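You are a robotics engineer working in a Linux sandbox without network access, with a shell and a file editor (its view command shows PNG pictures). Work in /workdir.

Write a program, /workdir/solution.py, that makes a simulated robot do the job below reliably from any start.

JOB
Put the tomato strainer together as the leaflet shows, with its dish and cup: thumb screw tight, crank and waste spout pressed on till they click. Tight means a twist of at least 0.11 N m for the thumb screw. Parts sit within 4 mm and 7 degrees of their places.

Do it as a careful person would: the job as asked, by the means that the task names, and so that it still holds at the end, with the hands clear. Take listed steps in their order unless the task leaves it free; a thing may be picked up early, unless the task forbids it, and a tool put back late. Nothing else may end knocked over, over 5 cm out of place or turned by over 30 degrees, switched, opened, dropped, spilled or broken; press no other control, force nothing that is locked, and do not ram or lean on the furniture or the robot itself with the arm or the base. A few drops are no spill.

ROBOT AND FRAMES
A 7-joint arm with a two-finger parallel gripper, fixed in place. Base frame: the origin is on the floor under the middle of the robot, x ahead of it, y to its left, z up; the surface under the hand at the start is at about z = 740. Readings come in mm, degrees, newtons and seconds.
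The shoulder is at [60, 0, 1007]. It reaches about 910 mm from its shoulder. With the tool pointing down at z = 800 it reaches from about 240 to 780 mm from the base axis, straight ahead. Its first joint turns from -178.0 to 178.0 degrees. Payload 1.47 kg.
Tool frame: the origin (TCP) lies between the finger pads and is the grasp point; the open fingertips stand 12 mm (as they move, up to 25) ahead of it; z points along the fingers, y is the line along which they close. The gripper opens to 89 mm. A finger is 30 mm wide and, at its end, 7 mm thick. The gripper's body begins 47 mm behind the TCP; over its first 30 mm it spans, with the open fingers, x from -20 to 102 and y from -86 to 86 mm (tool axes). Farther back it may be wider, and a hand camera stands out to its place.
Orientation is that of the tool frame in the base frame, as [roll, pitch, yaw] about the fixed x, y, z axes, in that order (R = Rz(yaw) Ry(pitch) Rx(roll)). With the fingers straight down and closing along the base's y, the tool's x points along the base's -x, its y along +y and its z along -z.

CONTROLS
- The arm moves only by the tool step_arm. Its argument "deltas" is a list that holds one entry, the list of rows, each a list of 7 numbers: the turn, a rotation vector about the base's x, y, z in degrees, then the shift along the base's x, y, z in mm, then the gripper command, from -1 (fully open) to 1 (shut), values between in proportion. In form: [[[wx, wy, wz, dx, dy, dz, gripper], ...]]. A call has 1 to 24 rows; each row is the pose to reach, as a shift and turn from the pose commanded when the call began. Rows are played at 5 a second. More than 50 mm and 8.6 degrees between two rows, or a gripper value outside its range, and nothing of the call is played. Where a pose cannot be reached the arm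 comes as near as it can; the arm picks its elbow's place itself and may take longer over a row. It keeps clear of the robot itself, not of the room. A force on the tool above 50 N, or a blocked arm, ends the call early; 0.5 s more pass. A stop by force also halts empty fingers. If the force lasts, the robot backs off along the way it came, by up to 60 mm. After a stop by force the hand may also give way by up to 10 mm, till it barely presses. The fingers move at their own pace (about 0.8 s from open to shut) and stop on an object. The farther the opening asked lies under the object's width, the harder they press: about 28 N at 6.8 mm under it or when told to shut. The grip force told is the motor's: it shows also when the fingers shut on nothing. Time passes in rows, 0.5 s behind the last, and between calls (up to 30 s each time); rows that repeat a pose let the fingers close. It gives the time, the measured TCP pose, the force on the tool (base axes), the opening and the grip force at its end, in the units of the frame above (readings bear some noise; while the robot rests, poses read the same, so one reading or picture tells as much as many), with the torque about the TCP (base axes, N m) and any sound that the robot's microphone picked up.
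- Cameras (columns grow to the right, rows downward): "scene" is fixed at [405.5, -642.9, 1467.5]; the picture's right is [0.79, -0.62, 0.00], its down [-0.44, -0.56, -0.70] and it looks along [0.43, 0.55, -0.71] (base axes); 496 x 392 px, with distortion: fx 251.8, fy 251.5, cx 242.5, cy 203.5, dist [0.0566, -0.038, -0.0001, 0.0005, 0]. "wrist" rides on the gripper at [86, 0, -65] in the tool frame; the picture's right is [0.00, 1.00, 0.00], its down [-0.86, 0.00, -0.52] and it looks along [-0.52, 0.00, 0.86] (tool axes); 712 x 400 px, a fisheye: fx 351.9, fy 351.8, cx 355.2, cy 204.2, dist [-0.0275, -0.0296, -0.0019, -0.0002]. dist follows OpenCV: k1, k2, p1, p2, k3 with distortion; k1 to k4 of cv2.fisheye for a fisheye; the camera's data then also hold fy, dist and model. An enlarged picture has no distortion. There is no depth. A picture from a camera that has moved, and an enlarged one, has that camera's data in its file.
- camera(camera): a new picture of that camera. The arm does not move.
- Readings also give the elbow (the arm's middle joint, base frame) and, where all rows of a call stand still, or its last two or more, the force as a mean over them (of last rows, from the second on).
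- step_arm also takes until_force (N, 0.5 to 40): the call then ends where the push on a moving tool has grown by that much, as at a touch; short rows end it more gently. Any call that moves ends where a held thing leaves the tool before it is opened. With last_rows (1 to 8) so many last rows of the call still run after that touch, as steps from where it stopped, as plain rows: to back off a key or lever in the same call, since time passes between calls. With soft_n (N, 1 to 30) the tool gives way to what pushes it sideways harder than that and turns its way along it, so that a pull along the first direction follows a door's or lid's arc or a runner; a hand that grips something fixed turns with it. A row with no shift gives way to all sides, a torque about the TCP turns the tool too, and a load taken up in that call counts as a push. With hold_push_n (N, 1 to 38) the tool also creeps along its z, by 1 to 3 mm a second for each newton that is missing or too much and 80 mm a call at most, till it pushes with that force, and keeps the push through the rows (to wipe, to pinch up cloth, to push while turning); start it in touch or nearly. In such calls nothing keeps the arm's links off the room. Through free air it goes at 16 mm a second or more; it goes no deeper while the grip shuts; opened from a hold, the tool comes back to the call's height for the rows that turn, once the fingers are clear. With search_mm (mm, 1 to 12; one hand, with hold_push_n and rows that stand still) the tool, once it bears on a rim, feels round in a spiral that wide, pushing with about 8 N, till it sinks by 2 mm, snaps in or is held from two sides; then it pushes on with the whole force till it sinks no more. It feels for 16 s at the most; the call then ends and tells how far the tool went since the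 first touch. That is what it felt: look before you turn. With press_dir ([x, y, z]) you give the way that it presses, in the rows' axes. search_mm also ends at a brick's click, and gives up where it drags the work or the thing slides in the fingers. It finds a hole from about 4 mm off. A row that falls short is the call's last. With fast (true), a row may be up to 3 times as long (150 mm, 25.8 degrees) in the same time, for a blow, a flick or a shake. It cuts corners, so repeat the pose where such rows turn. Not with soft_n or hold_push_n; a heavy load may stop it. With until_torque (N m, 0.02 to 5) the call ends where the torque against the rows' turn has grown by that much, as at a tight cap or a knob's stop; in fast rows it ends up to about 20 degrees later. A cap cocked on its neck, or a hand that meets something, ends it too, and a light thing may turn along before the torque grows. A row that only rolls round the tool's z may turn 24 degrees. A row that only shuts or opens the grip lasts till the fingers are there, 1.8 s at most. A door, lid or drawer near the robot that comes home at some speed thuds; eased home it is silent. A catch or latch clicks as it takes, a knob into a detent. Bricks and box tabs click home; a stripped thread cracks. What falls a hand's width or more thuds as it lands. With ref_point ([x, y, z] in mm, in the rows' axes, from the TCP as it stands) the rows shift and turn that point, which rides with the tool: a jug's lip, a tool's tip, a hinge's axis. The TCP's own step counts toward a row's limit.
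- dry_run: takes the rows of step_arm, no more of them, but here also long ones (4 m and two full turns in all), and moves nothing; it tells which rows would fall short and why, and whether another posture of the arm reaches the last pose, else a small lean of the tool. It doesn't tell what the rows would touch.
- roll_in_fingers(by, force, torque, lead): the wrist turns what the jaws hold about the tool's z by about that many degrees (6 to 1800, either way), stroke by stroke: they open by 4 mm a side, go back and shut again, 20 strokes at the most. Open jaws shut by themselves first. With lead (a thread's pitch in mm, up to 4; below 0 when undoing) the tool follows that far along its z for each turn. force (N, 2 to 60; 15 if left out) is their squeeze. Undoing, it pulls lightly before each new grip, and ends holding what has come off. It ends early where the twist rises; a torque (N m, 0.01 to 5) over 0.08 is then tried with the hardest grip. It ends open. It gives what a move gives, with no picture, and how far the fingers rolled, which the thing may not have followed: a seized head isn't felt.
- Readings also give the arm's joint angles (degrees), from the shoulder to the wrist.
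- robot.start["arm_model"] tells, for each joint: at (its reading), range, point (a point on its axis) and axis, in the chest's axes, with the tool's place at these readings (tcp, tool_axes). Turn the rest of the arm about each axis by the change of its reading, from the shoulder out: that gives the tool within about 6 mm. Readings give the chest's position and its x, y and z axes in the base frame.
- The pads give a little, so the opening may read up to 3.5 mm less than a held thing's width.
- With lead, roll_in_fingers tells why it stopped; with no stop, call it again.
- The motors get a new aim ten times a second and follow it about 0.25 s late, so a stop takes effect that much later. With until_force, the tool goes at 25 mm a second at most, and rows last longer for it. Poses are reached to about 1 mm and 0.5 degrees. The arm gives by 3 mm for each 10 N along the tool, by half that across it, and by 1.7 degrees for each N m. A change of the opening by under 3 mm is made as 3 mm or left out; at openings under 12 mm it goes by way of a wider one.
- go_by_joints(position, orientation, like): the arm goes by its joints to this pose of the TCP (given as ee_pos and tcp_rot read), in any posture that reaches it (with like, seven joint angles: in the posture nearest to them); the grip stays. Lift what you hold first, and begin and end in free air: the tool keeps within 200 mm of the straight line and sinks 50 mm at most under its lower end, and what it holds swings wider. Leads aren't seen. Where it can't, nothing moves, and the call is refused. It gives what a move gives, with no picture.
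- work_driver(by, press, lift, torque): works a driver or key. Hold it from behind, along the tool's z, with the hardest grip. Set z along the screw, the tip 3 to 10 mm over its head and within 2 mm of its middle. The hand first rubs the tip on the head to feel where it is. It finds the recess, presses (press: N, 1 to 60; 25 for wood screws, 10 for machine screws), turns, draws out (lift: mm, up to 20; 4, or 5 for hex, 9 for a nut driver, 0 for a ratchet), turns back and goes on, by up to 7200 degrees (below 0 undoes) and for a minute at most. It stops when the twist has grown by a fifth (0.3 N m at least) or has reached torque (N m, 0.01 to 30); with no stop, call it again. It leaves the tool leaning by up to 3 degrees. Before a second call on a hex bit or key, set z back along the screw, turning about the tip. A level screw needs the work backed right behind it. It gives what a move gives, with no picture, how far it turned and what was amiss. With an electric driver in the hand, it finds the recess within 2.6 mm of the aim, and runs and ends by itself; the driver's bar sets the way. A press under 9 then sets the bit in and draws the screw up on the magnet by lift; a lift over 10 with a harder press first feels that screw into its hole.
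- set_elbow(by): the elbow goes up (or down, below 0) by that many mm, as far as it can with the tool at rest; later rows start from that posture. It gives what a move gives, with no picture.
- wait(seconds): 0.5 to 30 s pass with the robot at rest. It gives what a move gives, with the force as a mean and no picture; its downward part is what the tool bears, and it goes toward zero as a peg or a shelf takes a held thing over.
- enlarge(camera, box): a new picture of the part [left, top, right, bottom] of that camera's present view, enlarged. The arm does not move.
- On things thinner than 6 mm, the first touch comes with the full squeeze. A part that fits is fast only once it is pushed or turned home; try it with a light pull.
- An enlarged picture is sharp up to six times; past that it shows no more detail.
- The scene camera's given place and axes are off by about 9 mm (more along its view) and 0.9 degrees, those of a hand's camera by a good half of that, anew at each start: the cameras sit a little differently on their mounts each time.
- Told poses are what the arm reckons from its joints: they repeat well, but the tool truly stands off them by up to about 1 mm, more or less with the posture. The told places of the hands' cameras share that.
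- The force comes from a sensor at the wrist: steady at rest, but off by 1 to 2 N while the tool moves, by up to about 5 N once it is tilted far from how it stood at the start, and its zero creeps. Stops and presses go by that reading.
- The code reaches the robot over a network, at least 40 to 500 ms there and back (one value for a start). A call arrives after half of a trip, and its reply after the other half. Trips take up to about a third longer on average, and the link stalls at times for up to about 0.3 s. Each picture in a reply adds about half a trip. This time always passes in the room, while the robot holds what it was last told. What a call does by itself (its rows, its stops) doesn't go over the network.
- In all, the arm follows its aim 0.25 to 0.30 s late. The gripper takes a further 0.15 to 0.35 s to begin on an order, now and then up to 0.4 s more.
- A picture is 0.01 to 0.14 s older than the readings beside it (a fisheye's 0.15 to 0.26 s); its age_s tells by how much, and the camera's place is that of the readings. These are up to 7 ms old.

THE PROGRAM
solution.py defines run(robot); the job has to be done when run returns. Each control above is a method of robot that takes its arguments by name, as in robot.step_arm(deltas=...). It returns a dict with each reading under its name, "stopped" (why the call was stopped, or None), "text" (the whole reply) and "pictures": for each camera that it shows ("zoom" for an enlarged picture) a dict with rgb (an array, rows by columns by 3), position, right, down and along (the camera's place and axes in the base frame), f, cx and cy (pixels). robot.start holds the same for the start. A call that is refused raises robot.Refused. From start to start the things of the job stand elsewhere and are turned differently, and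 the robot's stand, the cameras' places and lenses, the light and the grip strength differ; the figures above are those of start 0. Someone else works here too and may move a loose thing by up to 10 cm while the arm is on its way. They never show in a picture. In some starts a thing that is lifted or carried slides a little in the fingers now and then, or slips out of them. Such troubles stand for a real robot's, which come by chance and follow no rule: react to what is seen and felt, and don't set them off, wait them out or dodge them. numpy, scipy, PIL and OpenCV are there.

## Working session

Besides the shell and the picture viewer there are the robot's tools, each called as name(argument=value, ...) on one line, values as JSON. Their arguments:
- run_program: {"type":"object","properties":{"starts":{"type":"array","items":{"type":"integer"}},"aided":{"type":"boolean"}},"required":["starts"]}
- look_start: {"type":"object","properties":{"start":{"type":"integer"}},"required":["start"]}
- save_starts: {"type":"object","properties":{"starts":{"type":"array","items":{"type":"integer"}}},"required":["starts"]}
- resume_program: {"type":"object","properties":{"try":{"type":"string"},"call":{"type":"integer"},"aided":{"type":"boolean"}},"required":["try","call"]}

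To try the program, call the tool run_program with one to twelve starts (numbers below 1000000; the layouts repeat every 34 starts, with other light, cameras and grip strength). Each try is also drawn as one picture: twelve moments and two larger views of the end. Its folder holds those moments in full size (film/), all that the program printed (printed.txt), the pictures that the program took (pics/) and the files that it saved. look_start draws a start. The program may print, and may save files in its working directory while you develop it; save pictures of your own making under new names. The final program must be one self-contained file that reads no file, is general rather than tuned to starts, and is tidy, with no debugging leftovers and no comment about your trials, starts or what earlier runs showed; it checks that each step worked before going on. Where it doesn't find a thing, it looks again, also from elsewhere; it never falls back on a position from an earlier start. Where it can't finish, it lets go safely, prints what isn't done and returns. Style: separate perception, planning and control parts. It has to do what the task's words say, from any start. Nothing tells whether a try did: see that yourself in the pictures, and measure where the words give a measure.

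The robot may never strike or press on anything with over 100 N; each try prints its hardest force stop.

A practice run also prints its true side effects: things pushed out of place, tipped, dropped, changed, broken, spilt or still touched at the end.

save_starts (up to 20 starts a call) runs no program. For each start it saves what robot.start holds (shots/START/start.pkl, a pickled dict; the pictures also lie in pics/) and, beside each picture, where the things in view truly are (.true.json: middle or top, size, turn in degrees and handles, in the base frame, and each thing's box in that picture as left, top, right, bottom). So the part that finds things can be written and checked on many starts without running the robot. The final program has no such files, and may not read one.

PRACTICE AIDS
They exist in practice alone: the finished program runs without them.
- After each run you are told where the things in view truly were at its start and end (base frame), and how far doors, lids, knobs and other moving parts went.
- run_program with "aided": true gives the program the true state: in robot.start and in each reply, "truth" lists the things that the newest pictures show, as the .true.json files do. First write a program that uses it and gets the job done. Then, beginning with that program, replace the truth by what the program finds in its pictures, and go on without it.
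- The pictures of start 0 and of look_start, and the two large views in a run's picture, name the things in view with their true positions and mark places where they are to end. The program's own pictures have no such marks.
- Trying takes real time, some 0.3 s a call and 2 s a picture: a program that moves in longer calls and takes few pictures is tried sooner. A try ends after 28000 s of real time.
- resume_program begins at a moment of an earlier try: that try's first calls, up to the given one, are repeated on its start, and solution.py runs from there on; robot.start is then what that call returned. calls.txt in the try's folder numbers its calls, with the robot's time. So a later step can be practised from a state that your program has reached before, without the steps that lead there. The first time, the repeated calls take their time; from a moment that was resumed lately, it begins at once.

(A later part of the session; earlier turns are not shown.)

```bash
cd /workdir && cat src/60_job.py
```

```text
# =============================================================================
# Control: handling the parts
# =============================================================================

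class Fitter:
    """Takes parts up and fits them."""
    # Sideways shifts (mm) for the tries at a seat.
    NUDGES = ((0, 0), (0, 0), (1.3, 0), (-1.3, 0), (0, 1.3), (0, -1.3))

    def __init__(self, robot):
        self.arm, self.room = Arm(robot), Room()
        self.scout = Scout(self.arm, self.room)
        self.planner = self.scout.planner
        self.grip = None
        self.clicked = set()

    def home(self, name, stand=None):
        """Where a part belongs.  The spout follows the screen, which hangs a little in the barrel."""
        places = self.room.places
        home = places['stand'] @ SEATS[name].home
        if name == 'spout':
            home = places['screen'] @ pose(Z * apply(inverse(places['screen']), home[:3, 3])[2])
        return home if stand is None else stand @ inverse(places['stand']) @ home

    def way_out(self, name):
        return self.room.places['stand'][:3, :3] @ SEATS[name].out

    def offsets(self, name, T):
        """How far a pose stands out of the part's seat, how far to its side, and its tilt from it."""
        home, out = self.home(name), self.way_out(name)
        shift = apply(T, SEATS[name].borne) - apply(home, SEATS[name].borne)
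        tilt = angle_between(T[:3, 2], home[:3, 2])
        if name == 'dish':
            tilt = max(tilt, min(angle_between(T[:3, 0], side * home[:3, 0]) for side in (1, -1)))
        return shift @ out, norm(shift - (shift @ out) * out), tilt

    def is_on_its_way(self, name, T):
        """Whether a part at T is in its seat's mouth, so that it can only move along the way in."""
        out, aside, tilt = self.offsets(name, T)
        return abs(SEATS[name].out[2]) < 0.5 and out < SEATS[name].lead - 8 and aside < 8 and tilt < 12

    def find(self, name, last):
        """Looks for a lost part.  One that was last on its way in may have stayed there, or gone home."""
        out, aside, _ = self.offsets(name, last)
        self.scout.search(name, last, [last, self.home(name)] if aside < 15 and out < SEATS[name].lead + 5 else [])

    def unhindered(self, name, point, plan):
        """What plan finds for the work on a part at that point; None only if no loose part is to blame."""
        found, places = plan(), self.room.places
        if found is None:
            loose = [other for other in SEATS if other in places and other != name and not self.is_home(other)]
            other = self.planner.hindrance(plan, point, loose)
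            if other:
                raise Hemmed(other, point)
        return found

    def plan_grasp(self, name, near):
        """A grip and its tool pose.  Only where nothing else helps may the hand graze what is round it."""
        place, home = self.room.places[name], self.home(name)
        plan = (self.unhindered(name, self.room.centre(name), lambda: self.planner.grasp(name, place, home, near)[1])
                or self.planner.grasp(name, place, home, near, least=-1.5)[1])
        if plan is None:
            raise Missing(f'there is no way to grip the {name}', place)
        return plan

    def choose_grasp(self, name):
        """Looks at a part closely till the grasp planned for it stays the same."""
        self.planner.seat_costs.clear()
        tool = None
        for _ in range(4):
            previous = tool
            grip, tool = self.plan_grasp(name, previous)
            if previous is not None and is_near(tool, previous, 20, 20):
                break
            self.arm.opening = grip.opening
            self.planner.failed_grasps.append(tool)  # it stays on that list if the look fails
            self.scout.inspect_from(grip.drawn_back(tool, HOVER), name)
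            self.planner.failed_grasps.pop()
        return grip, tool

    def take(self, name):
        """Grips a part, and lifts it unless it is in its seat's mouth."""
        arm, room = self.arm, self.room
        grip, tool = self.choose_grasp(name)
        arm.opening, close = grip.opening, grip.drawn_back(tool, 8)
        if not is_near(arm.tool, grip.drawn_back(tool, HOVER), 42, 22):
            self.scout.go(grip.drawn_back(tool, HOVER))
        arm.settle(grip.drawn_back(tool, HOVER - 15))
        arm.follow(path_through([arm.tool, close], 5) + path_through([close, tool], 2), until_force=4)
        if is_near(arm.tool, tool, 3.5, 5):
            arm.grip(grip.squeeze)
        too_wide = 2.5 if room.is_over('rest', room.centre(name), 5) else 6  # the rest's horns are wider than the parts
        if not arm.is_holding or not -6 < arm.gap - grip.width < too_wide:
            arm.grip(grip.opening)
            arm.move(grip.drawn_back(arm.tool, HOVER), stride=20)
            self.planner.failed_grasps.append(tool)
            raise Missing(f'the fingers missed the {name}', room.places[name])
        place = room.places.pop(name)
        room.load = name, shifted(inverse(arm.tool) @ place, -Y * (inverse(arm.tool) @ tool)[1, 3])
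        self.grip = grip
        if not self.is_on_its_way(name, place):
            self.clicked.discard(name)
            arm.move(grip.drawn_back(arm.tool, 30 if arm.tool[2, 3] < CRADLE or name not in CRADLED else 45), stride=12)

    def let_go(self):
        """Opens the fingers and takes them away upwards."""
        name, held = self.room.load
        self.room.places[name], self.room.load = self.arm.tool @ held, None
        self.arm.grip(self.grip.release)
        self.arm.shift(Z * HOVER, stride=15)

    def lay_aside(self):
        """Puts the held part on the table, so that it can be gripped in a better way."""
        name, held = self.room.load
        tool = self.planner.laying(name, held, self.arm.tool[:3, 3], self.home(name), self.grip.opening)
        self.scout.go(None if tool is None else shifted(tool, Z * 40))
        self.arm.move(shifted(tool, Z * 12), stride=4, until_force=3)
        self.arm.move(shifted(tool, -Z * 6), stride=1.2, until_force=2.5)
        self.scout.check_load()
        self.let_go()
        self.room.places[name] = on_table(name, self.room.places[name])

    def seating(self, name, stand=None, near=None):
        return self.planner.seating(name, self.room.load[1], self.home(name, stand), self.grip.release, near,
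                                    least=0.3, bend=34)[1]

    def insert(self, name):
        """Brings the held part to its seat and pushes it home.  Returns whether it got there."""
        arm, scout, seat, out = self.arm, self.scout, SEATS[name], self.way_out(name)
        quality = scout.inspect_load()
        if self.is_on_its_way(name, arm.tool @ self.room.load[1]):
            if self.push_on(name):
                return True
            self.back_out(name)
            arm.shift(above(out))
        tool = self.seating(name)
        if tool is None or not quality or self.grip.makeshift:
            return False
        scout.go(shifted(tool, out * seat.lead + above(out)))
        stand = scout.stand_from_here(apply(self.home(name), seat.borne))
        across_way = axes_from(out, stand[:3, 1])[:, :2]
        for nudge in self.NUDGES:
            for _ in range(3):
                tool = self.seating(name, stand, near=tool)
                if tool is not None:
                    arm.settle(shifted(tool, out * seat.lead))
                    held = self.room.load[1]
                    quality = scout.inspect_load()
                if tool is None or not quality:
                    arm.shift(above(out))
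                    return False
                if is_near(held, self.room.load[1], 3, 3):
                    break
            tool = shifted(tool @ held @ inverse(self.room.load[1]), across_way @ nudge)
            if self.push_home(name, tool, seat.lead):
                return True
            met_nothing = (arm.tool - tool)[:3, 3] @ out < 1
            self.back_out(name)
            if met_nothing:
                break
        arm.shift(above(out))
        return False

    def back_out(self, name):
        """Draws the held part out of its seat's mouth.  After a firm push, that takes more than one move."""
        for _ in range(4):
            self.scout.check_load()
            left = SEATS[name].lead - self.offsets(name, self.arm.tool @ self.room.load[1])[0]
            if left > 1.5:
                self.arm.shift(self.way_out(name) * left, stride=5, until_force=20)

    def push_on(self, name, turn=0.0):
        """Pushes a held part that is on its way in home from where it is, turned about that way."""
        tool = self.seating(name, near=self.arm.tool)
        if tool is None or turn_between(tool, self.arm.tool) > 20:
            return False
        lead = max(self.offsets(name, self.arm.tool @ self.room.load[1])[0], 2)
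        return self.push_home(name, turned(tool, self.way_out(name) * turn, self.home(name)[:3, 3]), lead)

    def push_home(self, name, tool, lead):
        """Goes the last lead mm to the tool pose, gently.  Returns whether the part is home, with its click."""
        arm, seat, out = self.arm, SEATS[name], self.way_out(name)
        rows = path_through([arm.tool, shifted(tool, out * lead)], 2, 2)
        for end, stride in seat.legs[1:]:
            if end < lead:
                rows += path_through([rows[-1], shifted(tool, out * end)], stride)
        self.push(name, rows, until_force=seat.push)
        if (arm.tool - tool)[:3, 3] @ out > (6 if seat.snaps else 2.2):
            return False
        for _ in range(4):
            if self.lacks_click(name) and arm.force @ out < 22:
                self.push(name, path_through([arm.tool, shifted(arm.tool, -out * 3)], 1), until_force=12)
        return not self.lacks_click(name)

    def push(self, name, rows, until_force):
        """Moves the held part, and listens for its click."""
        self.arm.heard = ''
        self.arm.follow(rows, until_force=until_force)
        if self.arm.heard_click:
            self.clicked.add(name)
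        self.scout.check_load()

    def lacks_click(self, name):
        return SEATS[name].snaps and name not in self.clicked

    def is_home(self, name):
        """Whether a part is in its seat.  One that has clicked on hangs from what it sits on, and may sag."""
        out, aside, tilt = self.offsets(name, self.room.places[name])
        if name in ('dish', 'cup') and out > 1 and tilt > 2.2:
            return False  # it stands on one of the ribs round its place
        return np.hypot(max(out, 0) if name == 'screw' else out, aside) < (6 if SEATS[name].snaps else 3) and tilt < 6

    def look_at_seat(self, name, lean):
        """A picture of a part at the stand, taken from the robot's side."""
        distance = 150 + 1.3 * SHAPES[name].radius
        self.scout.face(self.room.centre(name), distance, heading(self.room.places['stand'][:3, 1]), lean)
        return self.scout.picture_of(name)

    def measure(self, name, views):
        """Notes the place of a part at the stand."""
        quality, T = sight_seated(name, self.room.places[name], views)
        if quality > Scout.AGREED:
            self.room.places[name] = T
        return quality > Scout.AGREED

    def is_seated(self, name):
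        """Looks at a part from here, if in doubt also from other sides, and tells whether it is in its seat."""
        views = [self.scout.picture_of(name)] if self.scout.sees(name) else []
        seen = False
        for lean in (65, 20, None):
            seen = bool(views) and self.measure(name, views)
            if seen and self.is_home(name):
                return True
            if lean:
                views.append(self.look_at_seat(name, lean))
        if not seen:
            raise Missing(f'the {name} has not stayed in its place', self.room.places[name])
        return False

    def droop(self):
        return self.offsets('screen', self.room.places['screen'])[2]

    def measure_screen(self):
        self.measure('screen', [self.look_at_seat('screen', lean) for lean in (75, 20)])

    def set_screen(self, name):
        """Puts the screen in, and turns it till it hardly droops: only then does the thumb screw meet its groove."""
        if not self.place(name):
            return False
        if self.droop() > SCREEN_DROOP - 0.1:
            self.measure_screen()
        came_loose = 'screw' in self.room.places and self.is_home('screw')
        for turns in range(5):
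            if self.droop() < SCREEN_DROOP and (turns or not came_loose):
                break
            self.take(name)
            self.scout.inspect_load()
            self.push_on(name, SCREEN_TURN)
            self.let_go()
            self.measure_screen()
        return self.is_home(name)

    def tighten_screw(self, name):
        """Screws in the thumb screw that stands in its boss.  Returns whether it is tight."""
        if not self.place(name):
            return False
        arm, scout, home = self.arm, self.scout, self.home('screw')
        start = self.room.places['screw'][2, 3]
        tool = pose((*home[:2, 3], start + 27 + fingertip(24.5)), tool_axes(heading(home[:3, 3])))
        arm.opening = 40
        scout.go(shifted(tool, Z * 40))
        tool = shifted(tool, (self.home('screw', scout.stand_from_here(home[:3, 3])) - home)[:3, 3] * (1, 1, 0))
        arm.settle(shifted(tool, Z * 25))
        arm.move(tool, stride=3, until_force=4)
        stopped = 'the fingers do not get round it'
        if is_near(arm.tool, tool, 3, 3):
            for degrees in (1440, 1080, 720):
                stopped = arm.roll(degrees, SCREW_TWIST, SCREW_PITCH)
                if stopped:
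                    break
        arm.grip(40)
        arm.shift(Z * HOVER)
        self.room.places['screw'] = shifted(home, -Z * SCREW_TRAVEL)
        if not self.measure('screw', [self.look_at_seat('screw', lean) for lean in (75, 40)]):
            raise Missing('the thumb screw is not in its boss', home)
        return 'twist' in (stopped or '') and self.offsets('screw', self.room.places['screw'])[0] < 1.7 - SCREW_TRAVEL

    def hang_crank(self, name):
        """Sets the crank hanging straight down, by closing the fingers loosely round its handle."""
        arm, home = self.arm, self.home(name)
        if angle_between(self.room.places[name][:3, 0], home[:3, 0]) < 3.5:
            return True
        tool = self.unhindered(name, self.room.centre(name), lambda: self.planner.straightening(home))
        if tool is not None:
            arm.opening = 60
            self.scout.go(shifted(tool, Z * 90))
            arm.move(tool, stride=5, until_force=4)
            if is_near(arm.tool, tool, 4, 4):
                arm.grip(24)
                arm.grip(50)
            arm.shift(Z * 90)
        self.measure(name, [self.look_at_seat(name, 40)])
        return angle_between(self.room.places[name][:3, 0], home[:3, 0]) < 6

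    def press_crank(self):
        arm, out, hub = self.arm, self.way_out('crank'), apply(self.home('crank'), Z * 25)
        tool = self.unhindered('crank', hub, lambda: self.planner.pressing(hub, out))
        arm.opening = 0
        self.scout.go(None if tool is None else shifted(tool, Z * HOVER))
        arm.move(tool, stride=6, until_force=4)
        if is_near(arm.tool, tool, 4, 4):
            arm.shift(-out * 27, stride=1, until_force=4)
            arm.move(tool, stride=4)
        arm.shift(Z * HOVER)

    def turn_spout(self):
        """Turns the spout a little, and the screen with it."""
        self.take('spout')
        self.arm.move(turned(self.arm.tool, self.way_out('spout') * SCREEN_TURN, self.home('spout')[:3, 3]),
                      stride=0.7, until_force=12)
        self.let_go()

    def level_spout(self, name):
        """The screen droops again when the spout is pressed on.  A light push on the crank's hub raises both.

        They stay up if the screen catches on the thumb screw, which depends on how it is turned.
        """
        level = apply(self.room.places['stand'] @ SEATS[name].home, SHAPES[name].centre)
        for turns in range(5):
            if turns:
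                self.turn_spout()
            self.press_crank()
            self.measure(name, [self.look_at_seat(name, lean) for lean in (75, 20)])
            if norm(self.room.centre(name) - level) < SPOUT_SAG + 0.2 * turns:
                return True
        return False

    def place(self, name):
        """Gets a part into its seat from wherever it is.  Returns whether it is there."""
        if not self.room.load:
            if self.is_home(name) and not self.lacks_click(name):
                return True
            if name == 'spout':
                self.measure_screen()
            home = self.home(name)
            self.unhindered(name, home[:3, 3], lambda: self.planner.seating_grip(name, home))
            self.take(name)
        if not self.insert(name):
            self.lay_aside()
            return False
        self.let_go()
        if name == 'crank':
            self.arm.rest(10)
            self.room.places[name] = pose(self.room.places[name][:3, 3], self.home(name)[:3, :3])
        return self.is_seated(name)

    def fit(self, name):
        return {'screen': self.set_screen, 'screw': self.tighten_screw}.get(name, self.place)(name)

    def keep(self, name):
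        """Sees to it that a part which was in its seat still is."""
        is_there = (not self.room.load and self.is_home(name) and self.is_seated(name)) or self.fit(name)
        return is_there and (name != 'crank' or self.hang_crank(name))

    def clear_away(self, name):
        """Moves a part out of the way of the work.  Returns whether it is."""
        if not self.room.load:
            self.take(name)
        self.scout.inspect_load()
        self.lay_aside()
        self.scout.inspect(name)
        return not self.room.is_in_the_way(name)


# =============================================================================
# The job
# =============================================================================

class Job:
    # What has to be in its place for a part to go on.
    BEARERS = {'bushing': ('screen',), 'crank': ('screen', 'bushing'), 'spout': ('screen',), 'plunger': ('hopper',)}

    def __init__(self, robot):
        self.fitter = Fitter(robot)
        self.arm, self.room, self.scout = self.fitter.arm, self.fitter.room, self.fitter.scout
        self.done = []
        self.has_slipped = False

    def persist(self, action, name, tries=8):
        """Does something with a part, trying again after mishaps.  Returns whether it is done."""
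        fitter, last, vain_searches = self.fitter, self.room.places['stand'], 0
        for _ in range(tries):
            try:
                if name not in self.room.places and not self.room.load:
                    fitter.find(name, last)
                if action(name):
                    return True
                if action == fitter.fit:
                    self.look_again_at(self.BEARERS.get(name, ()))
            except (Mishap, self.arm.robot.Refused) as mishap:
                print(f'Trouble with the {name}: {mishap}.')
                self.has_slipped |= isinstance(mishap, Slipped)
                vain_searches += isinstance(mishap, Lost)
                if isinstance(mishap, Missing):
                    self.room.places.pop(name, None)
                    last = mishap.last
                if isinstance(mishap, Hemmed) and action != fitter.clear_away:
                    fitter.planner.kept_free.append(mishap.point)
                    self.persist(fitter.clear_away, mishap.other)
            if vain_searches > 1 or (self.room.load and self.room.load[0] != name):
                break
        return False

    def look_again_at(self, names):
        for name in names:
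            if name in self.done and not self.room.load and not self.persist(self.fitter.keep, name):
                self.done.remove(name)

    def work(self):
        """Goes through the leaflet's steps, till one fails that the next depend on."""
        fitter = self.fitter
        finishing = {'crank': fitter.hang_crank, 'spout': fitter.level_spout}
        self.scout.survey()
        for name in SEATS:
            for other in ('plunger', 'hopper') if name in ('bushing', 'crank') else ():
                if self.room.is_in_the_way(other) and not self.room.load:
                    self.persist(fitter.clear_away, other)
            if self.room.load or not self.persist(fitter.fit, name):
                return
            if name not in finishing or self.persist(finishing[name], name, tries=4):
                self.done.append(name)
                print(f'The {name} is in its place.')
            shaken = ('dish', 'cup', 'crank') if self.has_slipped else ('crank',) if name == 'spout' else ()
            self.has_slipped = False
            self.look_again_at(other for other in shaken if other != name)

    def empty_hand(self):
        if self.room.load:
            self.fitter.lay_aside()

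    def withdraw(self):
        """Takes the hand clear; what it still holds is first set down right under it."""
        if self.room.load:
            self.arm.shift(-Z * (self.arm.tool[2, 3] - TABLE), stride=4, until_force=3)
            self.fitter.let_go()
        self.arm.opening = FULL_OPENING
        self.scout.overlook((480, 0), 420)


def run(robot):
    job = Job(robot)
    for part in (job.work, job.empty_hand, job.withdraw):
        try:
            part()
        except Exception as error:  # whatever has gone wrong, the hand is still to be emptied and taken clear
            print(f'Stopped: {error}.')
    left = [name for name in SEATS if name not in job.done]
    print('Not done: ' + ', '.join(left) + '.' if left else 'The strainer is put together.')
```

```bash
cd /workdir && cat src/50_hand.py src/45_eyes.py src/40_arm.py
```

```text
# =============================================================================
# Control: getting about, and finding things
# =============================================================================

class Mishap(Exception):
    """Something went wrong that another try may put right."""


class Missing(Mishap):
    """A part isn't where it was thought to be; last is that pose."""

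    def __init__(self, what, last):
        super().__init__(what)
        self.last = last


class Slipped(Missing):
    """A part has left the fingers."""


class Lost(Mishap):
    """A part is nowhere to be seen."""


class Hemmed(Mishap):
    """The hand can't get at a point as long as a loose part, other, lies where it does."""

    def __init__(self, other, point):
        super().__init__(f'the {other} is in the way')
        self.other, self.point = other, point


class Scout:
    """Takes the hand about the table, and keeps the room's places true."""
    # Spots to look at, in the stand's frame: those that show the whole table, and more for a search.
    FAR_SIDE, SURVEY = (350, 160, 0), ((480, -20, 0), (240, -60, 0), (10, 40, 0), (-250, -20, 0))
    FARTHER = ((90, -190, 0), (-110, 140, 0), (-400, -140, 0), (550, -190, 0), (280, 120, 0), (-340, 100, 0),
               (670, 20, 0))
    # Views of the stand: a point of it, the distance, the facing and the lean.
    ROUND_STAND = (((-10, 0, 110), 260, 90, 10), ((20, 0, 120), 230, 0, 0), ((90, 0, 30), 400, 0, 31),
                   ((30, 0, 120), 260, 0, 55), ((50, 0, 110), 250, -90, 0))
    FIXTURES = ('stand', 'leaflet', 'rest', 'block')
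    BY_SIZE = ('hopper', 'dish', 'cup', 'auger', 'screen', 'plunger', 'spout', 'crank', 'bushing', 'screw')
    AGREED = 0.47

    def __init__(self, arm, room):
        self.arm, self.room = arm, room
        self.eyes, self.planner = Eyes(arm, room), Planner(room)
        self.chance = np.random.default_rng(0)

    def check_load(self):
        if self.room.load and not self.arm.is_holding:
            name, held = self.room.load
            self.room.load = None
            raise Slipped(f'the {name} slipped out of the fingers', self.arm.tool @ held)

    def go(self, goal):
        """Goes to a tool pose by a clear way; with a load, if it can, by straight lines."""
        arm, room = self.arm, self.room
        if goal is None or best_posture(goal) is None:
            raise Mishap('no pose of the hand is in reach and clear')
        if not room.load and abs(arm.gap - arm.opening) > 4:
            arm.grip(arm.opening)
        manners = (Router.line, Router.curve, Router.swing)[::1 if room.load else -1]
        for strain, manner in product((45, 60, np.inf), manners):
            legs = Router(room, arm.tool, arm.joints, goal, arm.gap, self.chance).way(manner, strain)
            with suppress(arm.robot.Refused):
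                if legs and all(self.go_along(*leg) for leg in legs):
                    return
        raise Mishap('the arm finds no way')

    def go_along(self, poses, joints, by_joints):
        """Goes one leg of a way.  Returns whether the arm has arrived as foreseen."""
        arm, target = self.arm, poses[-1]
        stopped = arm.swing(target, joints) if by_joints else arm.move(*poses)
        self.check_load()
        if stopped:
            raise Mishap(f'the arm was stopped on its way: {stopped}')
        return is_near(arm.tool, target, 6, 4) and np.abs(arm.joints - joints).max() < 30

    def face(self, target, distance, facing=None, lean=31.0, name=None):
        self.go(self.planner.vantage(self.eyes.mount, target, distance, facing, lean, name))

    def overlook(self, spot, distance=460, lean=31.0):
        ahead = heading(self.room.places['stand'][:3, 1] if 'stand' in self.room.places else spot)
        self.face(np.array([*spot[:2], TABLE]), distance, ahead + wrapped(heading(spot) - ahead) / 3, lean)
        return self.eyes.wide()

    def find_stand(self):
        """The stand's rough place, from a look round."""
        for turn, far in ((0, 600), (-40, 600), (40, 600), (-80, 600), (80, 600), (20, 480), (-20, 480), (0, 720)):
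            views = [self.overlook(far * bearing(turn))]
            self.eyes.tone = table_tone(views)
            found = Search('stand', self.eyes.tell_colours(views), {}).candidates(attitudes('stand'))
            if found and found[0][0] > 0.62:
                return found[0][1]
        raise Mishap('the strainer\'s stand is not to be seen')

    def survey(self):
        """Finds the stand, the parts and the things that are in the way."""
        stand = self.room.places['stand'] = self.find_stand()
        views = [self.overlook(apply(stand, self.FAR_SIDE), 560, lean=55)]
        views += [self.overlook(spot) for spot in apply(stand, self.SURVEY)]
        self.eyes.tone = table_tone(views)
        self.spot_all(self.FIXTURES + ('hopper', 'dish', 'cup', 'plunger'), self.eyes.tell_colours(views))
        self.calibrate()
        for view in views:
            view.camera = view.tool @ self.eyes.mount
        self.room.table = table_outline(views)
        self.spot_all(self.FIXTURES[1:] + self.BY_SIZE, views)

    def spot_all(self, names, views):
        """Notes the rough places of things that lie as they were laid out."""
        for name in names:
            found = Search(name, views, self.room.places).candidates(
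                attitudes(name)[:1], lambda point: name in self.FIXTURES or (
                    self.room.is_over('rest', point, 10) if name in CRADLED else self.room.may_lie_at(point)))
            if found and found[0][0] > 0.1:
                self.room.places[name] = found[0][1]
                if name in CRADLED:
                    self.lay_along_rest(name)

    def lay_along_rest(self, name):
        """A cradled part lies along the drying rest, the way round that it goes in."""
        places = self.room.places
        along = places['rest'][:3, 0]
        along = along * np.sign(along @ (places['stand'] @ SEATS[name].home)[:3, 2])
        places[name] = turned(places[name], Z * (heading(along) - heading(places[name][:3, 2])), self.room.centre(name))

    def calibrate(self):
        """Measures the stand's place, and the camera's seat on the hand, from several sides."""
        places, eyes = self.room.places, self.eyes
        for farther in (0, 30, 60):
            stand, views = places['stand'], []
            for target, distance, facing, lean in self.ROUND_STAND:
                self.face(apply(stand, target), distance + farther, heading(stand[:3, 1]) + facing, lean)
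                points = STAND.points if distance > 300 else STAND.points[STAND.points[:, 0] < 100]
                views.append(eyes.close('stand', apply(stand, points)))
            quality, places['stand'], eyes.mount = sight_stand_and_mount(stand, eyes.mount, eyes.tell_colours(views))
            if quality > self.AGREED + 0.13:
                return
        raise Mishap('the pictures of the stand do not agree')

    def stand_from_here(self, near):
        """The stand's pose as this posture of the arm has it, seen round a point."""
        stand = self.room.places['stand']
        points = apply(stand, part_skin('stand'))
        distances = np.linalg.norm(points - near, axis=1)
        view = self.eyes.close('stand', points[distances < distances.min() + 70])
        T = fit_pose(STAND, stand, [view], (0.8, 0.8, 0.8, 0.03, 0.03, 0.05), pose(near), reaches=(2, 1, 0.6))
        return T if agreement(STAND, T, [view]) > 0.55 else stand

    def sees(self, name):
        return self.eyes.sees(apply(self.room.places[name], SHAPES[name].points))

    def picture_of(self, name, place=None):
        place = self.room.places[name] if place is None else place
        return self.eyes.close(name, apply(place, SHAPES[name].points))

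    def inspect(self, name):
        """Measures the place of a loose part that is in view."""
        view = self.picture_of(name)
        quality, T = sight_lying(name, self.room.places[name], [view])
        if quality < self.AGREED + 0.15:
            rough = Search(name, self.eyes.tell_colours([view]), self.room.places).climb(self.room.places[name])[1]
            quality, T = best_first([(quality, T), sight_lying(name, rough, [view])])[0]
        if quality < self.AGREED:
            raise Missing(f'the {name} is not where it was', self.room.places[name])
        self.room.places[name] = T

    def inspect_from(self, tool, name):
        """Measures a loose part from a tool pose, or from another if it is hidden from there."""
        if self.room.hidden_share(name, tool) > Planner.TOO_HIDDEN:
            self.face(self.room.centre(name), 150 + 1.3 * SHAPES[name].radius, lean=0, name=name)
        else:
            self.go(tool)
        self.inspect(name)

    def inspect_load(self):
        """Measures how the part sits in the fingers.  Returns how well the picture agrees, or 0 if it doesn't."""
        name, held = self.room.load
        view = self.picture_of(name, self.arm.tool @ held)
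        self.check_load()
        quality, held = sight_held(name, held, view)
        if quality < self.AGREED:
            return 0.0
        self.room.load = name, held
        return quality

    def search(self, name, last, likely):
        """Looks for a lost part: at some likely poses, then round the last one, then all over the table."""
        room, near = self.room, apply(last, SHAPES[name].centre)
        self.arm.opening = FULL_OPENING
        self.arm.rest(1.5)
        if likely and self.confirm(name, likely[0], likely):
            return
        spots = apply(room.places['stand'], self.SURVEY + self.FARTHER)
        for spot in [near] + sorted(spots, key=lambda spot: norm(near - spot)):
            with suppress(Mishap):
                search = Search(name, self.eyes.tell_colours([self.overlook(spot, 400)]), room.places)
                tried = []
                for score, T in search.candidates(attitudes(name), room.may_lie_at):
                    centre = apply(T, SHAPES[name].centre)
                    if score > 0.15 and len(tried) < 2 and all(norm(centre - other) > 50 for other in tried):
                        tried.append(centre)
                        if self.confirm(name, T, likely):
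                            return
        raise Lost(f'the {name} is not to be seen')

    def confirm(self, name, rough, likely):
        """Looks at a place from three sides, and notes the part's pose if it is there."""
        shape, views = SHAPES[name], []
        centre = apply(rough, shape.centre)
        with self.room.supposing({name: rough}):
            for side in (-90, 0, 90):
                with suppress(Mishap):
                    self.face(centre, 150 + 1.3 * shape.radius, heading(centre) + side, 0)
                    views.append(self.eyes.close(name, apply(rough, shape.points), margin=30))
        if views:
            search = Search(name, self.eyes.tell_colours([view.shrunk(3) for view in views]), self.room.places)
            quality, T = sight_anyhow(name, search.guesses_round(rough, attitudes(name)) + likely, views)
            least_score = -0.1 if MARKS[name][0] in ('pale', 'black') else 0.3
            if quality > self.AGREED + 0.08 and search.score(T) > least_score:
                self.room.places[name] = T
        return name in self.room.places


# =============================================================================
# Control: the hand's camera
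# =============================================================================

class Eyes:
    """Takes pictures with the hand's camera."""
    FIELD = (75, 0), (635, 400)  # the part of the fisheye's picture that enlarges well

    def __init__(self, arm, room):
        self.arm, self.room = arm, room
        self.lens = arm.robot.start['pictures']['wrist']
        told = pose(self.lens['position'], axes_from(self.lens['along'], self.lens['right']))
        self.told_mount = self.mount = inverse(arm.tool) @ told
        self.tone = None

    def lens_here(self):
        return View(self.lens, self.arm.tool, self.mount)

    def sees(self, points):
        pixels = self.lens_here().project(points)
        return np.all(pixels == np.clip(pixels, *self.FIELD), axis=1).mean() > 0.8

    def view(self, picture):
        axes = axes_from(picture['along'], picture['right']) @ self.told_mount[:3, :3].T
        tool = pose(self.arm.tool[:3, 3], axes)
        return View(picture, tool, self.mount, [(hand_shape(self.arm.gap), tool)])

    def tell_colours(self, views):
        for view in views:
            view.colours = colour_map(view, self.tone, view.covers[0][0])
        return views

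    def wide(self):
        self.arm.rest()
        return self.view(self.arm.robot.camera(camera='wrist')['pictures']['wrist'])

    def close(self, name, points, margin=14.0):
        """An enlarged picture of some points of a thing, with a margin (mm) round them."""
        self.arm.rest()
        lens = self.lens_here()
        pixels = np.clip(lens.project(points), *self.FIELD)
        half = np.maximum(np.ptp(pixels, axis=0) / 2 + margin * lens.scale_at(points.mean(0)), 60)
        middle = (pixels.min(0) + pixels.max(0)) / 2
        box = np.clip([middle - half, middle + half], *self.FIELD).round().astype(int).ravel().tolist()
        view = self.view(self.arm.robot.enlarge(camera='wrist', box=box)['pictures']['zoom'])
        things = {other: T for other, T in self.room.places.items() if other in SEATS or other == 'stand'}
        if self.room.load:
            things[self.room.load[0]] = view.tool @ self.room.load[1]
        sample = points[::len(points) // 150 + 1]
        view.covers += [(SHAPES[other], T) for other, T in things.items()
                        if other != name and SHAPES[other].hides(T, sample, view.eye).any()]
        return view


# =============================================================================
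# Control: the arm
# =============================================================================

class Arm:
    """Moves the tool, and keeps the newest readings and what has been heard."""
    ROWS = 24

    def __init__(self, robot):
        self.robot, self.reading = robot, robot.start
        self.opening = FULL_OPENING
        self.heard = ''

    def note(self, reply):
        self.reading = reply
        self.heard += ' '.join(line for line in reply['text'].splitlines() if 'heard' in line)
        if 'left the tool' in (reply['stopped'] or ''):
            self.rest()  # till the empty fingers have closed
        return reply['stopped']

    @property
    def tool(self):
        axes = Rotation.from_euler('xyz', self.reading['tcp_rot'], degrees=True).as_matrix()
        return pose(self.reading['ee_pos'], axes)

    @property
    def joints(self):
        return np.array(self.reading['joint angles'], float)

    @property
    def gap(self):
        return float(self.reading['finger_gap'])

    @property
    def force(self):
        return np.array(self.reading['ft_force'], float)

    @property
    def is_holding(self):
        return self.gap > 1.2 and self.reading['finger_force'] > 1.2

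    @property
    def heard_click(self):
        return 'snap' in self.heard or 'click' in self.heard

    def rest(self, seconds=0.5):
        self.note(self.robot.wait(seconds=seconds))

    def follow(self, poses, **options):
        """Goes through the poses, five a second.  Returns why it stopped early, or None."""
        command = float(np.clip(1 - 2 * self.opening / FULL_OPENING, -1, 1))
        before = self.force
        for first in range(0, len(poses), self.ROWS):
            if norm(self.force - before) > options.get('until_force', np.inf):
                return 'the push has grown'
            start = self.tool
            rows = [[*rotvec(T[:3, :3] @ start[:3, :3].T), *(T[:3, 3] - start[:3, 3]), command]
                    for T in poses[first:first + self.ROWS]]
            stopped = self.note(self.robot.step_arm(deltas=[np.round(rows, 4).tolist()], **options))
            if stopped:
                return stopped
        return None

    def move(self, *targets, stride=30.0, **options):
        return self.follow(path_through([self.tool, *targets], stride), **options)

    def shift(self, shift, stride=20.0, **options):
        return self.move(shifted(self.tool, shift), stride=stride, **options)

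    def settle(self, *targets):
        """Goes to a near pose as exactly as the arm can, and comes to rest."""
        return self.follow(path_through([self.tool, *targets], 15) + [targets[-1]] * 2)

    def swing(self, target, joints):
        return self.note(self.robot.go_by_joints(position=target[:3, 3].tolist(),
                                                 orientation=roll_pitch_yaw(target[:3, :3]), like=joints.tolist()))

    def grip(self, opening):
        self.opening = opening
        if self.follow([self.tool] * 3):
            self.follow([self.tool] * 3)

    def roll(self, degrees, torque, pitch):
        """Screws in what lies between the fingers.  Returns why it stopped, or None; it ends open."""
        stopped = self.note(self.robot.roll_in_fingers(by=degrees, force=15, torque=torque, lead=pitch))
        self.opening = max(self.gap, 36)
        return stopped
```

```bash
cd /workdir && cat src/00_head.py src/15_parts.py src/18_steps.py
```

```text
"""Puts the tomato strainer together as its leaflet shows.

Order of work: dish, cup, auger, screen, thumb screw, bushing, crank, spout,
hopper, plunger.  Lengths are in mm, angles in degrees, poses are 4x4 matrices
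in the robot's base frame.

Parts of this file: geometry, models, perception, planning, control, the job.
"""
from collections import Counter
from contextlib import contextmanager, suppress
from functools import lru_cache
from itertools import product
from operator import itemgetter

import cv2
import numpy as np
from scipy.ndimage import gaussian_filter1d
from scipy.sparse.csgraph import dijkstra
from scipy.spatial.transform import Rotation


# =============================================================================
# Geometry
# =============================================================================

X, Y, Z = np.eye(3)


def unit(v):
    v = np.asarray(v, float)
    return v / np.maximum(np.linalg.norm(v, axis=-1, keepdims=True), 1e-12)


def norm(v):
    return float(np.linalg.norm(v))


def rot(vector):
    """Rotation matrix of a rotation vector in degrees."""
    return Rotation.from_rotvec(np.array(vector, float), degrees=True).as_matrix()


def rotvec(matrix):
    return Rotation.from_matrix(matrix).as_rotvec(degrees=True)


def roll_pitch_yaw(matrix):
    yaw = heading(matrix[:, 0])
    pitch = float(np.degrees(np.arctan2(-matrix[2, 0], np.hypot(*matrix[:2, 0]))))
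    return [heading((rot(Y * -pitch) @ rot(Z * -yaw) @ matrix)[1:, 1]), pitch, yaw]


def pose(position=(0, 0, 0), axes=None):
    T = np.eye(4)
    T[:3, 3] = position
    if axes is not None:
        T[:3, :3] = axes
    return T


def inverse(T):
    return pose(-T[:3, :3].T @ T[:3, 3], T[:3, :3].T)


def apply(T, points):
    return np.asarray(points, float) @ T[:3, :3].T + T[:3, 3]


def shifted(T, shift):
    return pose(T[:3, 3] + shift, T[:3, :3])


def turned(T, vector, about):
    """T turned by a rotation vector about the given point."""
    R = rot(vector)
    return pose(np.asarray(about) - R @ about, R) @ T


def axes_from(z, x):
    """Axes with the given z, and with x as near as can be to the given one."""
    z = unit(z)
    y = unit(np.cross(z, x))
    return np.column_stack([np.cross(y, z), y, z])


def bearing(degrees):
    """Level unit vector with that heading."""
    return rot(Z * degrees)[:, 0]


def heading(v):
    return float(np.degrees(np.arctan2(v[1], v[0])))


def angle_between(a, b):
    return float(np.degrees(np.arccos(np.clip(unit(a) @ unit(b), -1, 1))))


def shortest_turn(a, b):
    """Rotation vector that takes direction a to direction b."""
    return unit(np.cross(a, b)) * angle_between(a, b)


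def turn_between(A, B):
    """The angle between two poses' axes."""
    return float(np.degrees(np.arccos(np.clip((np.trace(A[:3, :3].T @ B[:3, :3]) - 1) / 2, -1, 1))))


def is_near(A, B, distance, angle):
    return norm((A - B)[:3, 3]) <= distance and turn_between(A, B) <= angle


def wrapped(degrees):
    return (degrees + 180) % 360 - 180


def rod(colour, *outline, **more):
    """Solid lathe from its outer (r, z) points, by rising z."""
    return Lathe(colour, [*outline, (0, outline[-1][1]), (0, outline[0][1])], **more)


# The stand's frame lies on the table under the throat; its x points to the spout.
AXIS_HEIGHT = 104.8
BARREL = pose((0, 0, AXIS_HEIGHT), axes_from(X, -Z))
BOARD_TOP, THROAT_TOP, BOSS_TOP = 12.0, 154.8, 144.8
REAR_X, BOSS_X, MOUTH_X = -40.0, 63.0, 75.0

STAND = Shape(
    Block('wood', (-59.8, -69.9, 0), (257.8, 69.9, BOARD_TOP), corner=2),
    Lathe('pale', [(26.9, -37.5), (26.9, 46), (31.4, 50), (31.4, MOUTH_X), (27.1, MOUTH_X), (25.4, 72.5),
                   (25.4, 50), (21.9, 50), (19.9, 47.6), (19.9, -30), (10.3, -30), (10.3, -38), (11.8, REAR_X),
                   (22.8, REAR_X)], BARREL),
    Lathe('pale', [(24, 114), (24, THROAT_TOP), (20.4, THROAT_TOP), (18.4, 152.5), (18.4, 114)], smooth=(0, 4)),
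    Lathe('pale', [(8, 132), (8, BOSS_TOP), (4.6, BOSS_TOP), (3.1, 143.1), (3.1, 132)],
          pose((BOSS_X, 0, 0)), smooth=(0, 4)),
    rod('pale', (40, BOARD_TOP), (40, 18.8)),
    Block('pale', (-18, -13, 15), (18, 13, 82), corner=3),
    *(rod('pale', (4.4, BOARD_TOP), (4.4, 13.5), place=pose((x, y, 0)), smooth=(0,))
      for x in (-48, 246) for y in (-58, 58)))

SHAPES = {
    'stand': STAND,
    'leaflet': Shape(*(Block('pale', (x, -1, 0), (x + 105, 1, 282), pose((0, 96.5 * side, 0), rot(X * 20 * side)))
                       for x in (-210, -105, 0, 105) for side in (-1, 1))),
    'rest': Shape(*(Block('wood', (x, -32, 0), (x + 111, 32, 10)) for x in np.arange(5) * 111 - 277.5)),
    'dish': Shape(Block('pale', (-45, -54.1, 0), (45, 54.1, 42.1), corner=11.75, wall=3.3)),
    'cup': Shape(Lathe('yellow', [(25, 0), (28, 52), (24.9, 52), (22, 3), (0, 3), (0, 0)], smooth=(3,))),
    'auger': Shape(rod('pale', (3, 0), (4.9, 2), (4.9, 42)),
                   rod('pale', (19, 42), (19, 45.6), (11, 45.6), (11, 147), (4.1, 226.8), smooth=(2, 3)),
                   Coil('pale', [(50.9, 19), (62.8, 19), (74.7, 19), (86.6, 19), (98.5, 19), (110.5, 19),
                                  (121.9, 18.1), (130, 16.4), (138, 16.4), (146, 16.4), (154.1, 15.5),
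                                  (162.1, 14.6), (170.2, 13.6), (178.2, 12.7), (186.3, 11.7), (194.3, 10.8),
                                  (202.3, 9.8), (210.3, 8.9), (218.4, 8)], 2.95)),
    'screen': Shape(Lathe('pale', [(22.9, 0), (24.9, 2), (24.9, 9), (22.8, 9), (22.8, 17), (24.9, 17), (24.9, 29),
                                   (21.6, 29), (13, 96), (13, 108), (11.4, 110), (9, 110), (17.6, 0)])),
    'screw': Shape(rod('pale', (2, 0), (2.8, 1), (2.8, 19.7), smooth=(1,)),
                   rod('black', (4.9, 19.7), (4.9, 24), (12.2, 24), (12.2, 36.5), (10.7, 38))),
    'bushing': Shape(Lathe('blue', [(8.3, 0), (9.8, 1.8), (9.8, 9), (16, 9), (16, 21), (5.4, 21), (5.4, 2), (7, 0)])),
    'crank': Shape(Lathe('pale', [(11, 0), (11, 25), (0, 25), (0, 18), (5.4, 18), (5.4, 1.8), (7.3, 0)], smooth=(3, 4)),
                   Block('pale', (8.5, -7, 18.35), (73.6, 7, 25)),
                   rod('orange', (7.8, 25), (11, 32), (11, 66), (6.9, 72), place=pose((68, 0, 0)), smooth=(1, 2))),
    'spout': Shape(Lathe('orange', [(18, 0), (18, 50), (14.3, 50), (9, 12), (13.4, 12), (13.4, 2.2), (15.1, 0)])),
    'hopper': Shape(Lathe('pale', [(18, 0), (18, 15), (24, 15), (24, 26.6), (58.4, 68.7), (58.4, 88), (53.7, 88),
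                                    (53.7, 69), (20.3, 29), (14.6, 26), (14.6, 0)], smooth=(7, 8, 9)), exact_to=0.75),
    'plunger': Shape(rod('orange', (13.5, 0), (13.5, 29), (19.5, 29), (19.5, 34.2), (11, 40.2), (11, 111.5),
                         (15.9, 119), (15.9, 123.5), (10.8, 128.5), smooth=(1, 4, 5))),
    'block': Shape(Block('wood', (-56, -30, 0), (56, 30, 24)),
                   Lathe('wood', [(3.6, 23), (3.6, 24), (3.5, 24), (3.5, 23)], pose((-37, 0, 0)), smooth=(0, 1, 3)),
                   Lathe('wood', [(14.4, 23), (14.4, 24), (14.3, 24), (14.3, 23)], pose((31, 0, 0)), smooth=(0, 1, 3))),
}


# The colour by which each thing is first picked out, and the middle of that patch.
MARKS = {'stand': ('wood', (115, 0, 12)), 'leaflet': ('pale', (0, 0, 90)), 'rest': ('wood', (0, 0, 10)),
         'block': ('wood', (0, 0, 15)), 'dish': ('pale', (0, 0, 21)), 'cup': ('yellow', (0, 0, 26)),
         'auger': ('pale', (0, 0, 115)), 'screen': ('pale', (0, 0, 45)), 'screw': ('black', (0, 0, 30)),
         'bushing': ('blue', (0, 0, 12)), 'crank': ('orange', (68, 0, 48)), 'spout': ('orange', (0, 0, 25)),
         'hopper': ('pale', (0, 0, 65)), 'plunger': ('orange', (0, 0, 62))}

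TABLE, CRADLE = 740.0, 786.0


def on_table(name, T):
    """T lifted or lowered till the thing touches the table."""
    return shifted(T, Z * (TABLE - apply(T, SHAPES[name].points)[:, 2].min()))


def resting(name, tilt):
    """A thing on the table, its z tilted from upright about its x."""
    return on_table(name, pose(axes=rot(X * tilt)))


# How things may lie on a level surface (tilts from upright); the first way is the handiest.
TILTS = {'dish': (0, 180), 'cup': (0, 86.7, 180), 'auger': (90, 95.8), 'screen': (98.6, 90, 0),
         'screw': (90, 180), 'bushing': (90, 180, 0), 'crank': (-90, 90), 'spout': (90, 0, 180),
         'hopper': (0, 59.5, 180), 'plunger': (0, 92.3, 180)}
CRADLED = ('auger', 'screen', 'bushing', 'spout')


def attitudes(name):
    """All ways that a thing may lie, the one in which it is laid out first."""
    cradled = [pose(Z * CRADLE, rot(X * 90))] if name in CRADLED else []
    return cradled + [resting(name, tilt) for tilt in TILTS.get(name, (0,))]


# =============================================================================
# Models: how the parts are held, and where they go
# =============================================================================

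class Grip:
    """The tool's pose in a part's frame, with the fingers closed on a point of it.

    The fingers close along one direction and reach past the point along another (approach); pitch
    swings the hand about the first, and the point then lies to the leading corner of the pads, by
    aside at the most.  squeeze is the opening asked for when holding, and slack how much wider than
    the part the fingers come.  A makeshift grip serves only to lay the part out anew.  The hand comes
    and goes upright, or if aslant, along its fingers.
    """
    HALF_PAD = 15.0

    def __init__(self, point, closing, approach, width, reach, pitch, cost, slack,
                 squeeze=0, aside=15, makeshift=False, aslant=False):
        self.approach, self.width, self.squeeze = approach, width, squeeze
        self.makeshift, self.aslant = makeshift, aslant
        self.opening, self.release = width + slack, width + min(slack, 14)
        self.cost = cost + 0.25 * abs(pitch) + 5 * (20 - slack)
        z = rot(closing * pitch) @ approach
        x = np.cross(closing, z)
        aside = np.clip(self.HALF_PAD - 0.7 * reach, 0, aside) * min(abs(pitch) / 30, 1)
        depth = (reach - (self.HALF_PAD - aside) * abs(x @ approach)) / (z @ approach)
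        self.tool = pose(point + z * (depth - fingertip(width)) - x * aside * np.sign(x @ approach), axes_from(z, x))

    def drawn_back(self, tool, far):
        return shifted(tool, far * (-tool[:3, 2] if self.aslant else Z))


def grips(point, closing, approach, width, reach, pitches, costs=(0, 0), **more):
    """Grips for some pitches, with the camera on the one side and on the other."""
    return [Grip(np.array(point, float), side * closing, approach, width, reach, side * pitch, cost, slack, **more)
            for slack in (20, 9) for pitch in pitches for side, cost in zip((1, -1), costs)]


def across(station, width, reach, pitches, costs=(0, 0), **more):
    """Grips across a round part.  A pitch swings the hand to its +z; the first cost is for the camera there."""
    return grips((0, 0, station), Y, -X, width, reach, [-pitch for pitch in pitches], costs, **more)


def from_end(station, end, width, reach, pitches, cost=0, **more):
    """Grips across a round part from its +z or -z end."""
    return grips((0, 0, station), Y, -end * Z, width, reach, pitches, (cost, cost), **more)


def last_resort(width, *points, turns=(90,)):
    """Shallow grips from many sides, round axes along z through the points, for a part that lies in a corner."""
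    return [grip for point, turn in product(points, turns) for approach in (bearing(turn + 90), Z, -Z)
            for grip in grips(point, bearing(turn), approach, width, 4.5, (0, 20, -20, 40, -40), (60, 60),
                              squeeze=width - 5, makeshift=True, aslant=True)]


GRIPS = {
    'dish': (grips((0, 52, 32), Y, -Z, 3.8, 14, (0, 20, -20, 40, -40))
             + grips((43, 0, 32), X, -Z, 3.8, 14, (0, 20, -20, 40, -40), (5, 5))),
    'cup': (from_end(47, 1, 55, 18, (0, 20, 40, 55)) + across(30, 53, 14, (0, 30, -30, -50), (40, 40))
            + from_end(10, -1, 51, 10, (30, 50), 40)),
    'auger': (across(170, 30, 12, (0, 20, 35), (0, 60)) + across(170, 30, 12, (-25, 50), (50, 70))
              + across(95, 37, 12, (0, 30, -30), makeshift=True)
              + across(25, 10, 6, (0, -30), (60, 60), makeshift=True)),
    'screen': (across(62, 38, 10, (0, 20, 35), (0, 60)) + across(80, 34, 10, (0, 45, 60, -30), (50, 70))
               + across(15, 49.5, 10, (0, -30, -50), makeshift=True) + last_resort(26, Z * 102)),
    'screw': (across(31, 24.5, 10, (45, 30, 22, 15), (70, 0))
              + across(31, 24.5, 10, (0, -12, -22, -32, -45, -60), (20, 0))
              + grips((0, 0, 19), Z, -X, 38, 10, (0, 22, -22, 30, -30, 40, -40), makeshift=True)
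              + across(3, 5.6, 6, (0, -20, -35), (30, 30), makeshift=True)
              + [grip for z in (20, 31, 42) for grip in across(z, 24.5, 9, (0, 7, -7), (60, 60), makeshift=True)]
              + from_end(28, -1, 24.5, 8, (55, 62), aside=7, makeshift=True) + last_resort(24.5, Z * 31)),
    'bushing': (across(27.5, 31, 4.5, (0,), (0, 60), squeeze=28.5)
                + from_end(16, 1, 31, 5.5, (60, 45, 30), 30, squeeze=28.5)
                + across(15, 31, 9, (0, 30, -30, -45, -60), squeeze=27, makeshift=True)
                + from_end(12, -1, 31, 7.5, (0, 30, 45, 55, 62), squeeze=27, aside=7, makeshift=True)
                + from_end(17, 1, 31, 12, (0, 30, 45), squeeze=27, makeshift=True) + last_resort(32, Z * 15)),
    'crank': (grips((35, 0, 21.6), Z, -Y, 6.7, 6.5, (0, 12, -12, 25, -25, 40, -40), (0, 25))
              + grips((68, 0, 48), X, -Y, 22, 7, (0, 30, -30), makeshift=True)
              + grips((0, 0, 1), X, -Y, 22, 7, (0,), (30, 30), makeshift=True)
              + grips((35, 0, 21.6), -Z, Y, 6.7, 6.5, (0, 12, -12, 25, -25, 40, -40), (0, 25))
              + grips((68, 0, 48), X, Y, 22, 7, (0, 30, -30), makeshift=True)
              + grips((0, 0, 1), X, Y, 22, 7, (0,), (30, 30), makeshift=True)
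              + last_resort(22, (68, 0, 58), Z * 8, turns=range(0, 360, 30))),
    'spout': (across(27, 36, 6, (0,), (0, 30)) + across(30, 36, 12, (25, 45, 60, -25, -45, -60), (10, 30))
              + last_resort(36, Z * 8, Z * 42)),
    'hopper': (grips((56, 0, 80), X, -Z, 5, 10, (0, 20, -20, 35, -35, 50, -50))
               + across(8, 48, 12, (0, -12), makeshift=True) + across(4.5, 48, 14, (-25,), makeshift=True)
               + from_end(8, -1, 36, 6, (0,), makeshift=True)),
    'plunger': (from_end(120, 1, 31.5, 12, (0, 20, 35, 50)) + across(120, 31.5, 11, (30, 0, -30), (20, 20))
                + across(70, 22, 8, (0, 30, -30, 50, -50), makeshift=True)
                + last_resort(27, Z * 8) + last_resort(31.5, Z * 121)),
}


class Seat:
    """A part's place in the stand's frame, and the way there.

    out: the direction from which it comes; legs: (distance from its place, mm a row), the first
    being where it is still free; push: the force (N) at which it is taken to have met something;
    borne: where along its z the seat bears it.
    """

    def __init__(self, home, out, legs, push, borne=15.0, snaps=False):
        self.home, self.out, self.legs, self.push, self.snaps = home, out, legs, push, snaps
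        self.lead, self.borne = legs[0][0], Z * borne


def on_axis(x, direction):
    return pose((x, 0, AXIS_HEIGHT), axes_from(direction, -Z))


# In the leaflet's order.
SEATS = {
    'dish': Seat(pose((124, 0, 14)), Z, ((45, 0), (10, 4), (-3, 1.5)), 4),
    'cup': Seat(pose((212, 0, 14)), Z, ((50, 0), (12, 4), (-3, 1.5)), 4),
    'auger': Seat(on_axis(-72, X), X, ((160, 0), (90, 5), (70, 2), (8, 5), (-4, 1.2)), 12, borne=110),
    'screen': Seat(on_axis(50, X), X, ((118, 0), (32, 5), (15, 1.2), (-5, 1.2)), 12),
    'screw': Seat(pose((BOSS_X, 0, BOSS_TOP - 10)), Z, ((45, 0), (15, 4), (-2, 0.8)), 8),
    'bushing': Seat(on_axis(-31, -X), -X, ((48, 0), (32, 1.5), (12, 3), (-3, 1)), 9),
    'crank': Seat(on_axis(-53, -X), -X, ((27, 0), (13, 1.5), (5, 2), (-4, 1)), 9, snaps=True),
    'spout': Seat(on_axis(149, X), X, ((22, 0), (-4, 1.2)), 12, snaps=True),
    'hopper': Seat(pose((0, 0, THROAT_TOP - 15)), Z, ((45, 0), (20, 4), (-3, 1.2)), 6),
    'plunger': Seat(pose((0, 0, THROAT_TOP - 17)), Z, ((115, 0), (34, 5), (20, 1.5), (7, 3), (-3, 1.2)), 5, borne=40),
}
SCREW_TRAVEL, SCREW_PITCH, SCREW_TWIST = 6.0, 1.0, 0.2
SCREEN_DROOP, SCREEN_TURN, SPOUT_SAG = 2.5, 12.0, 3.0
```

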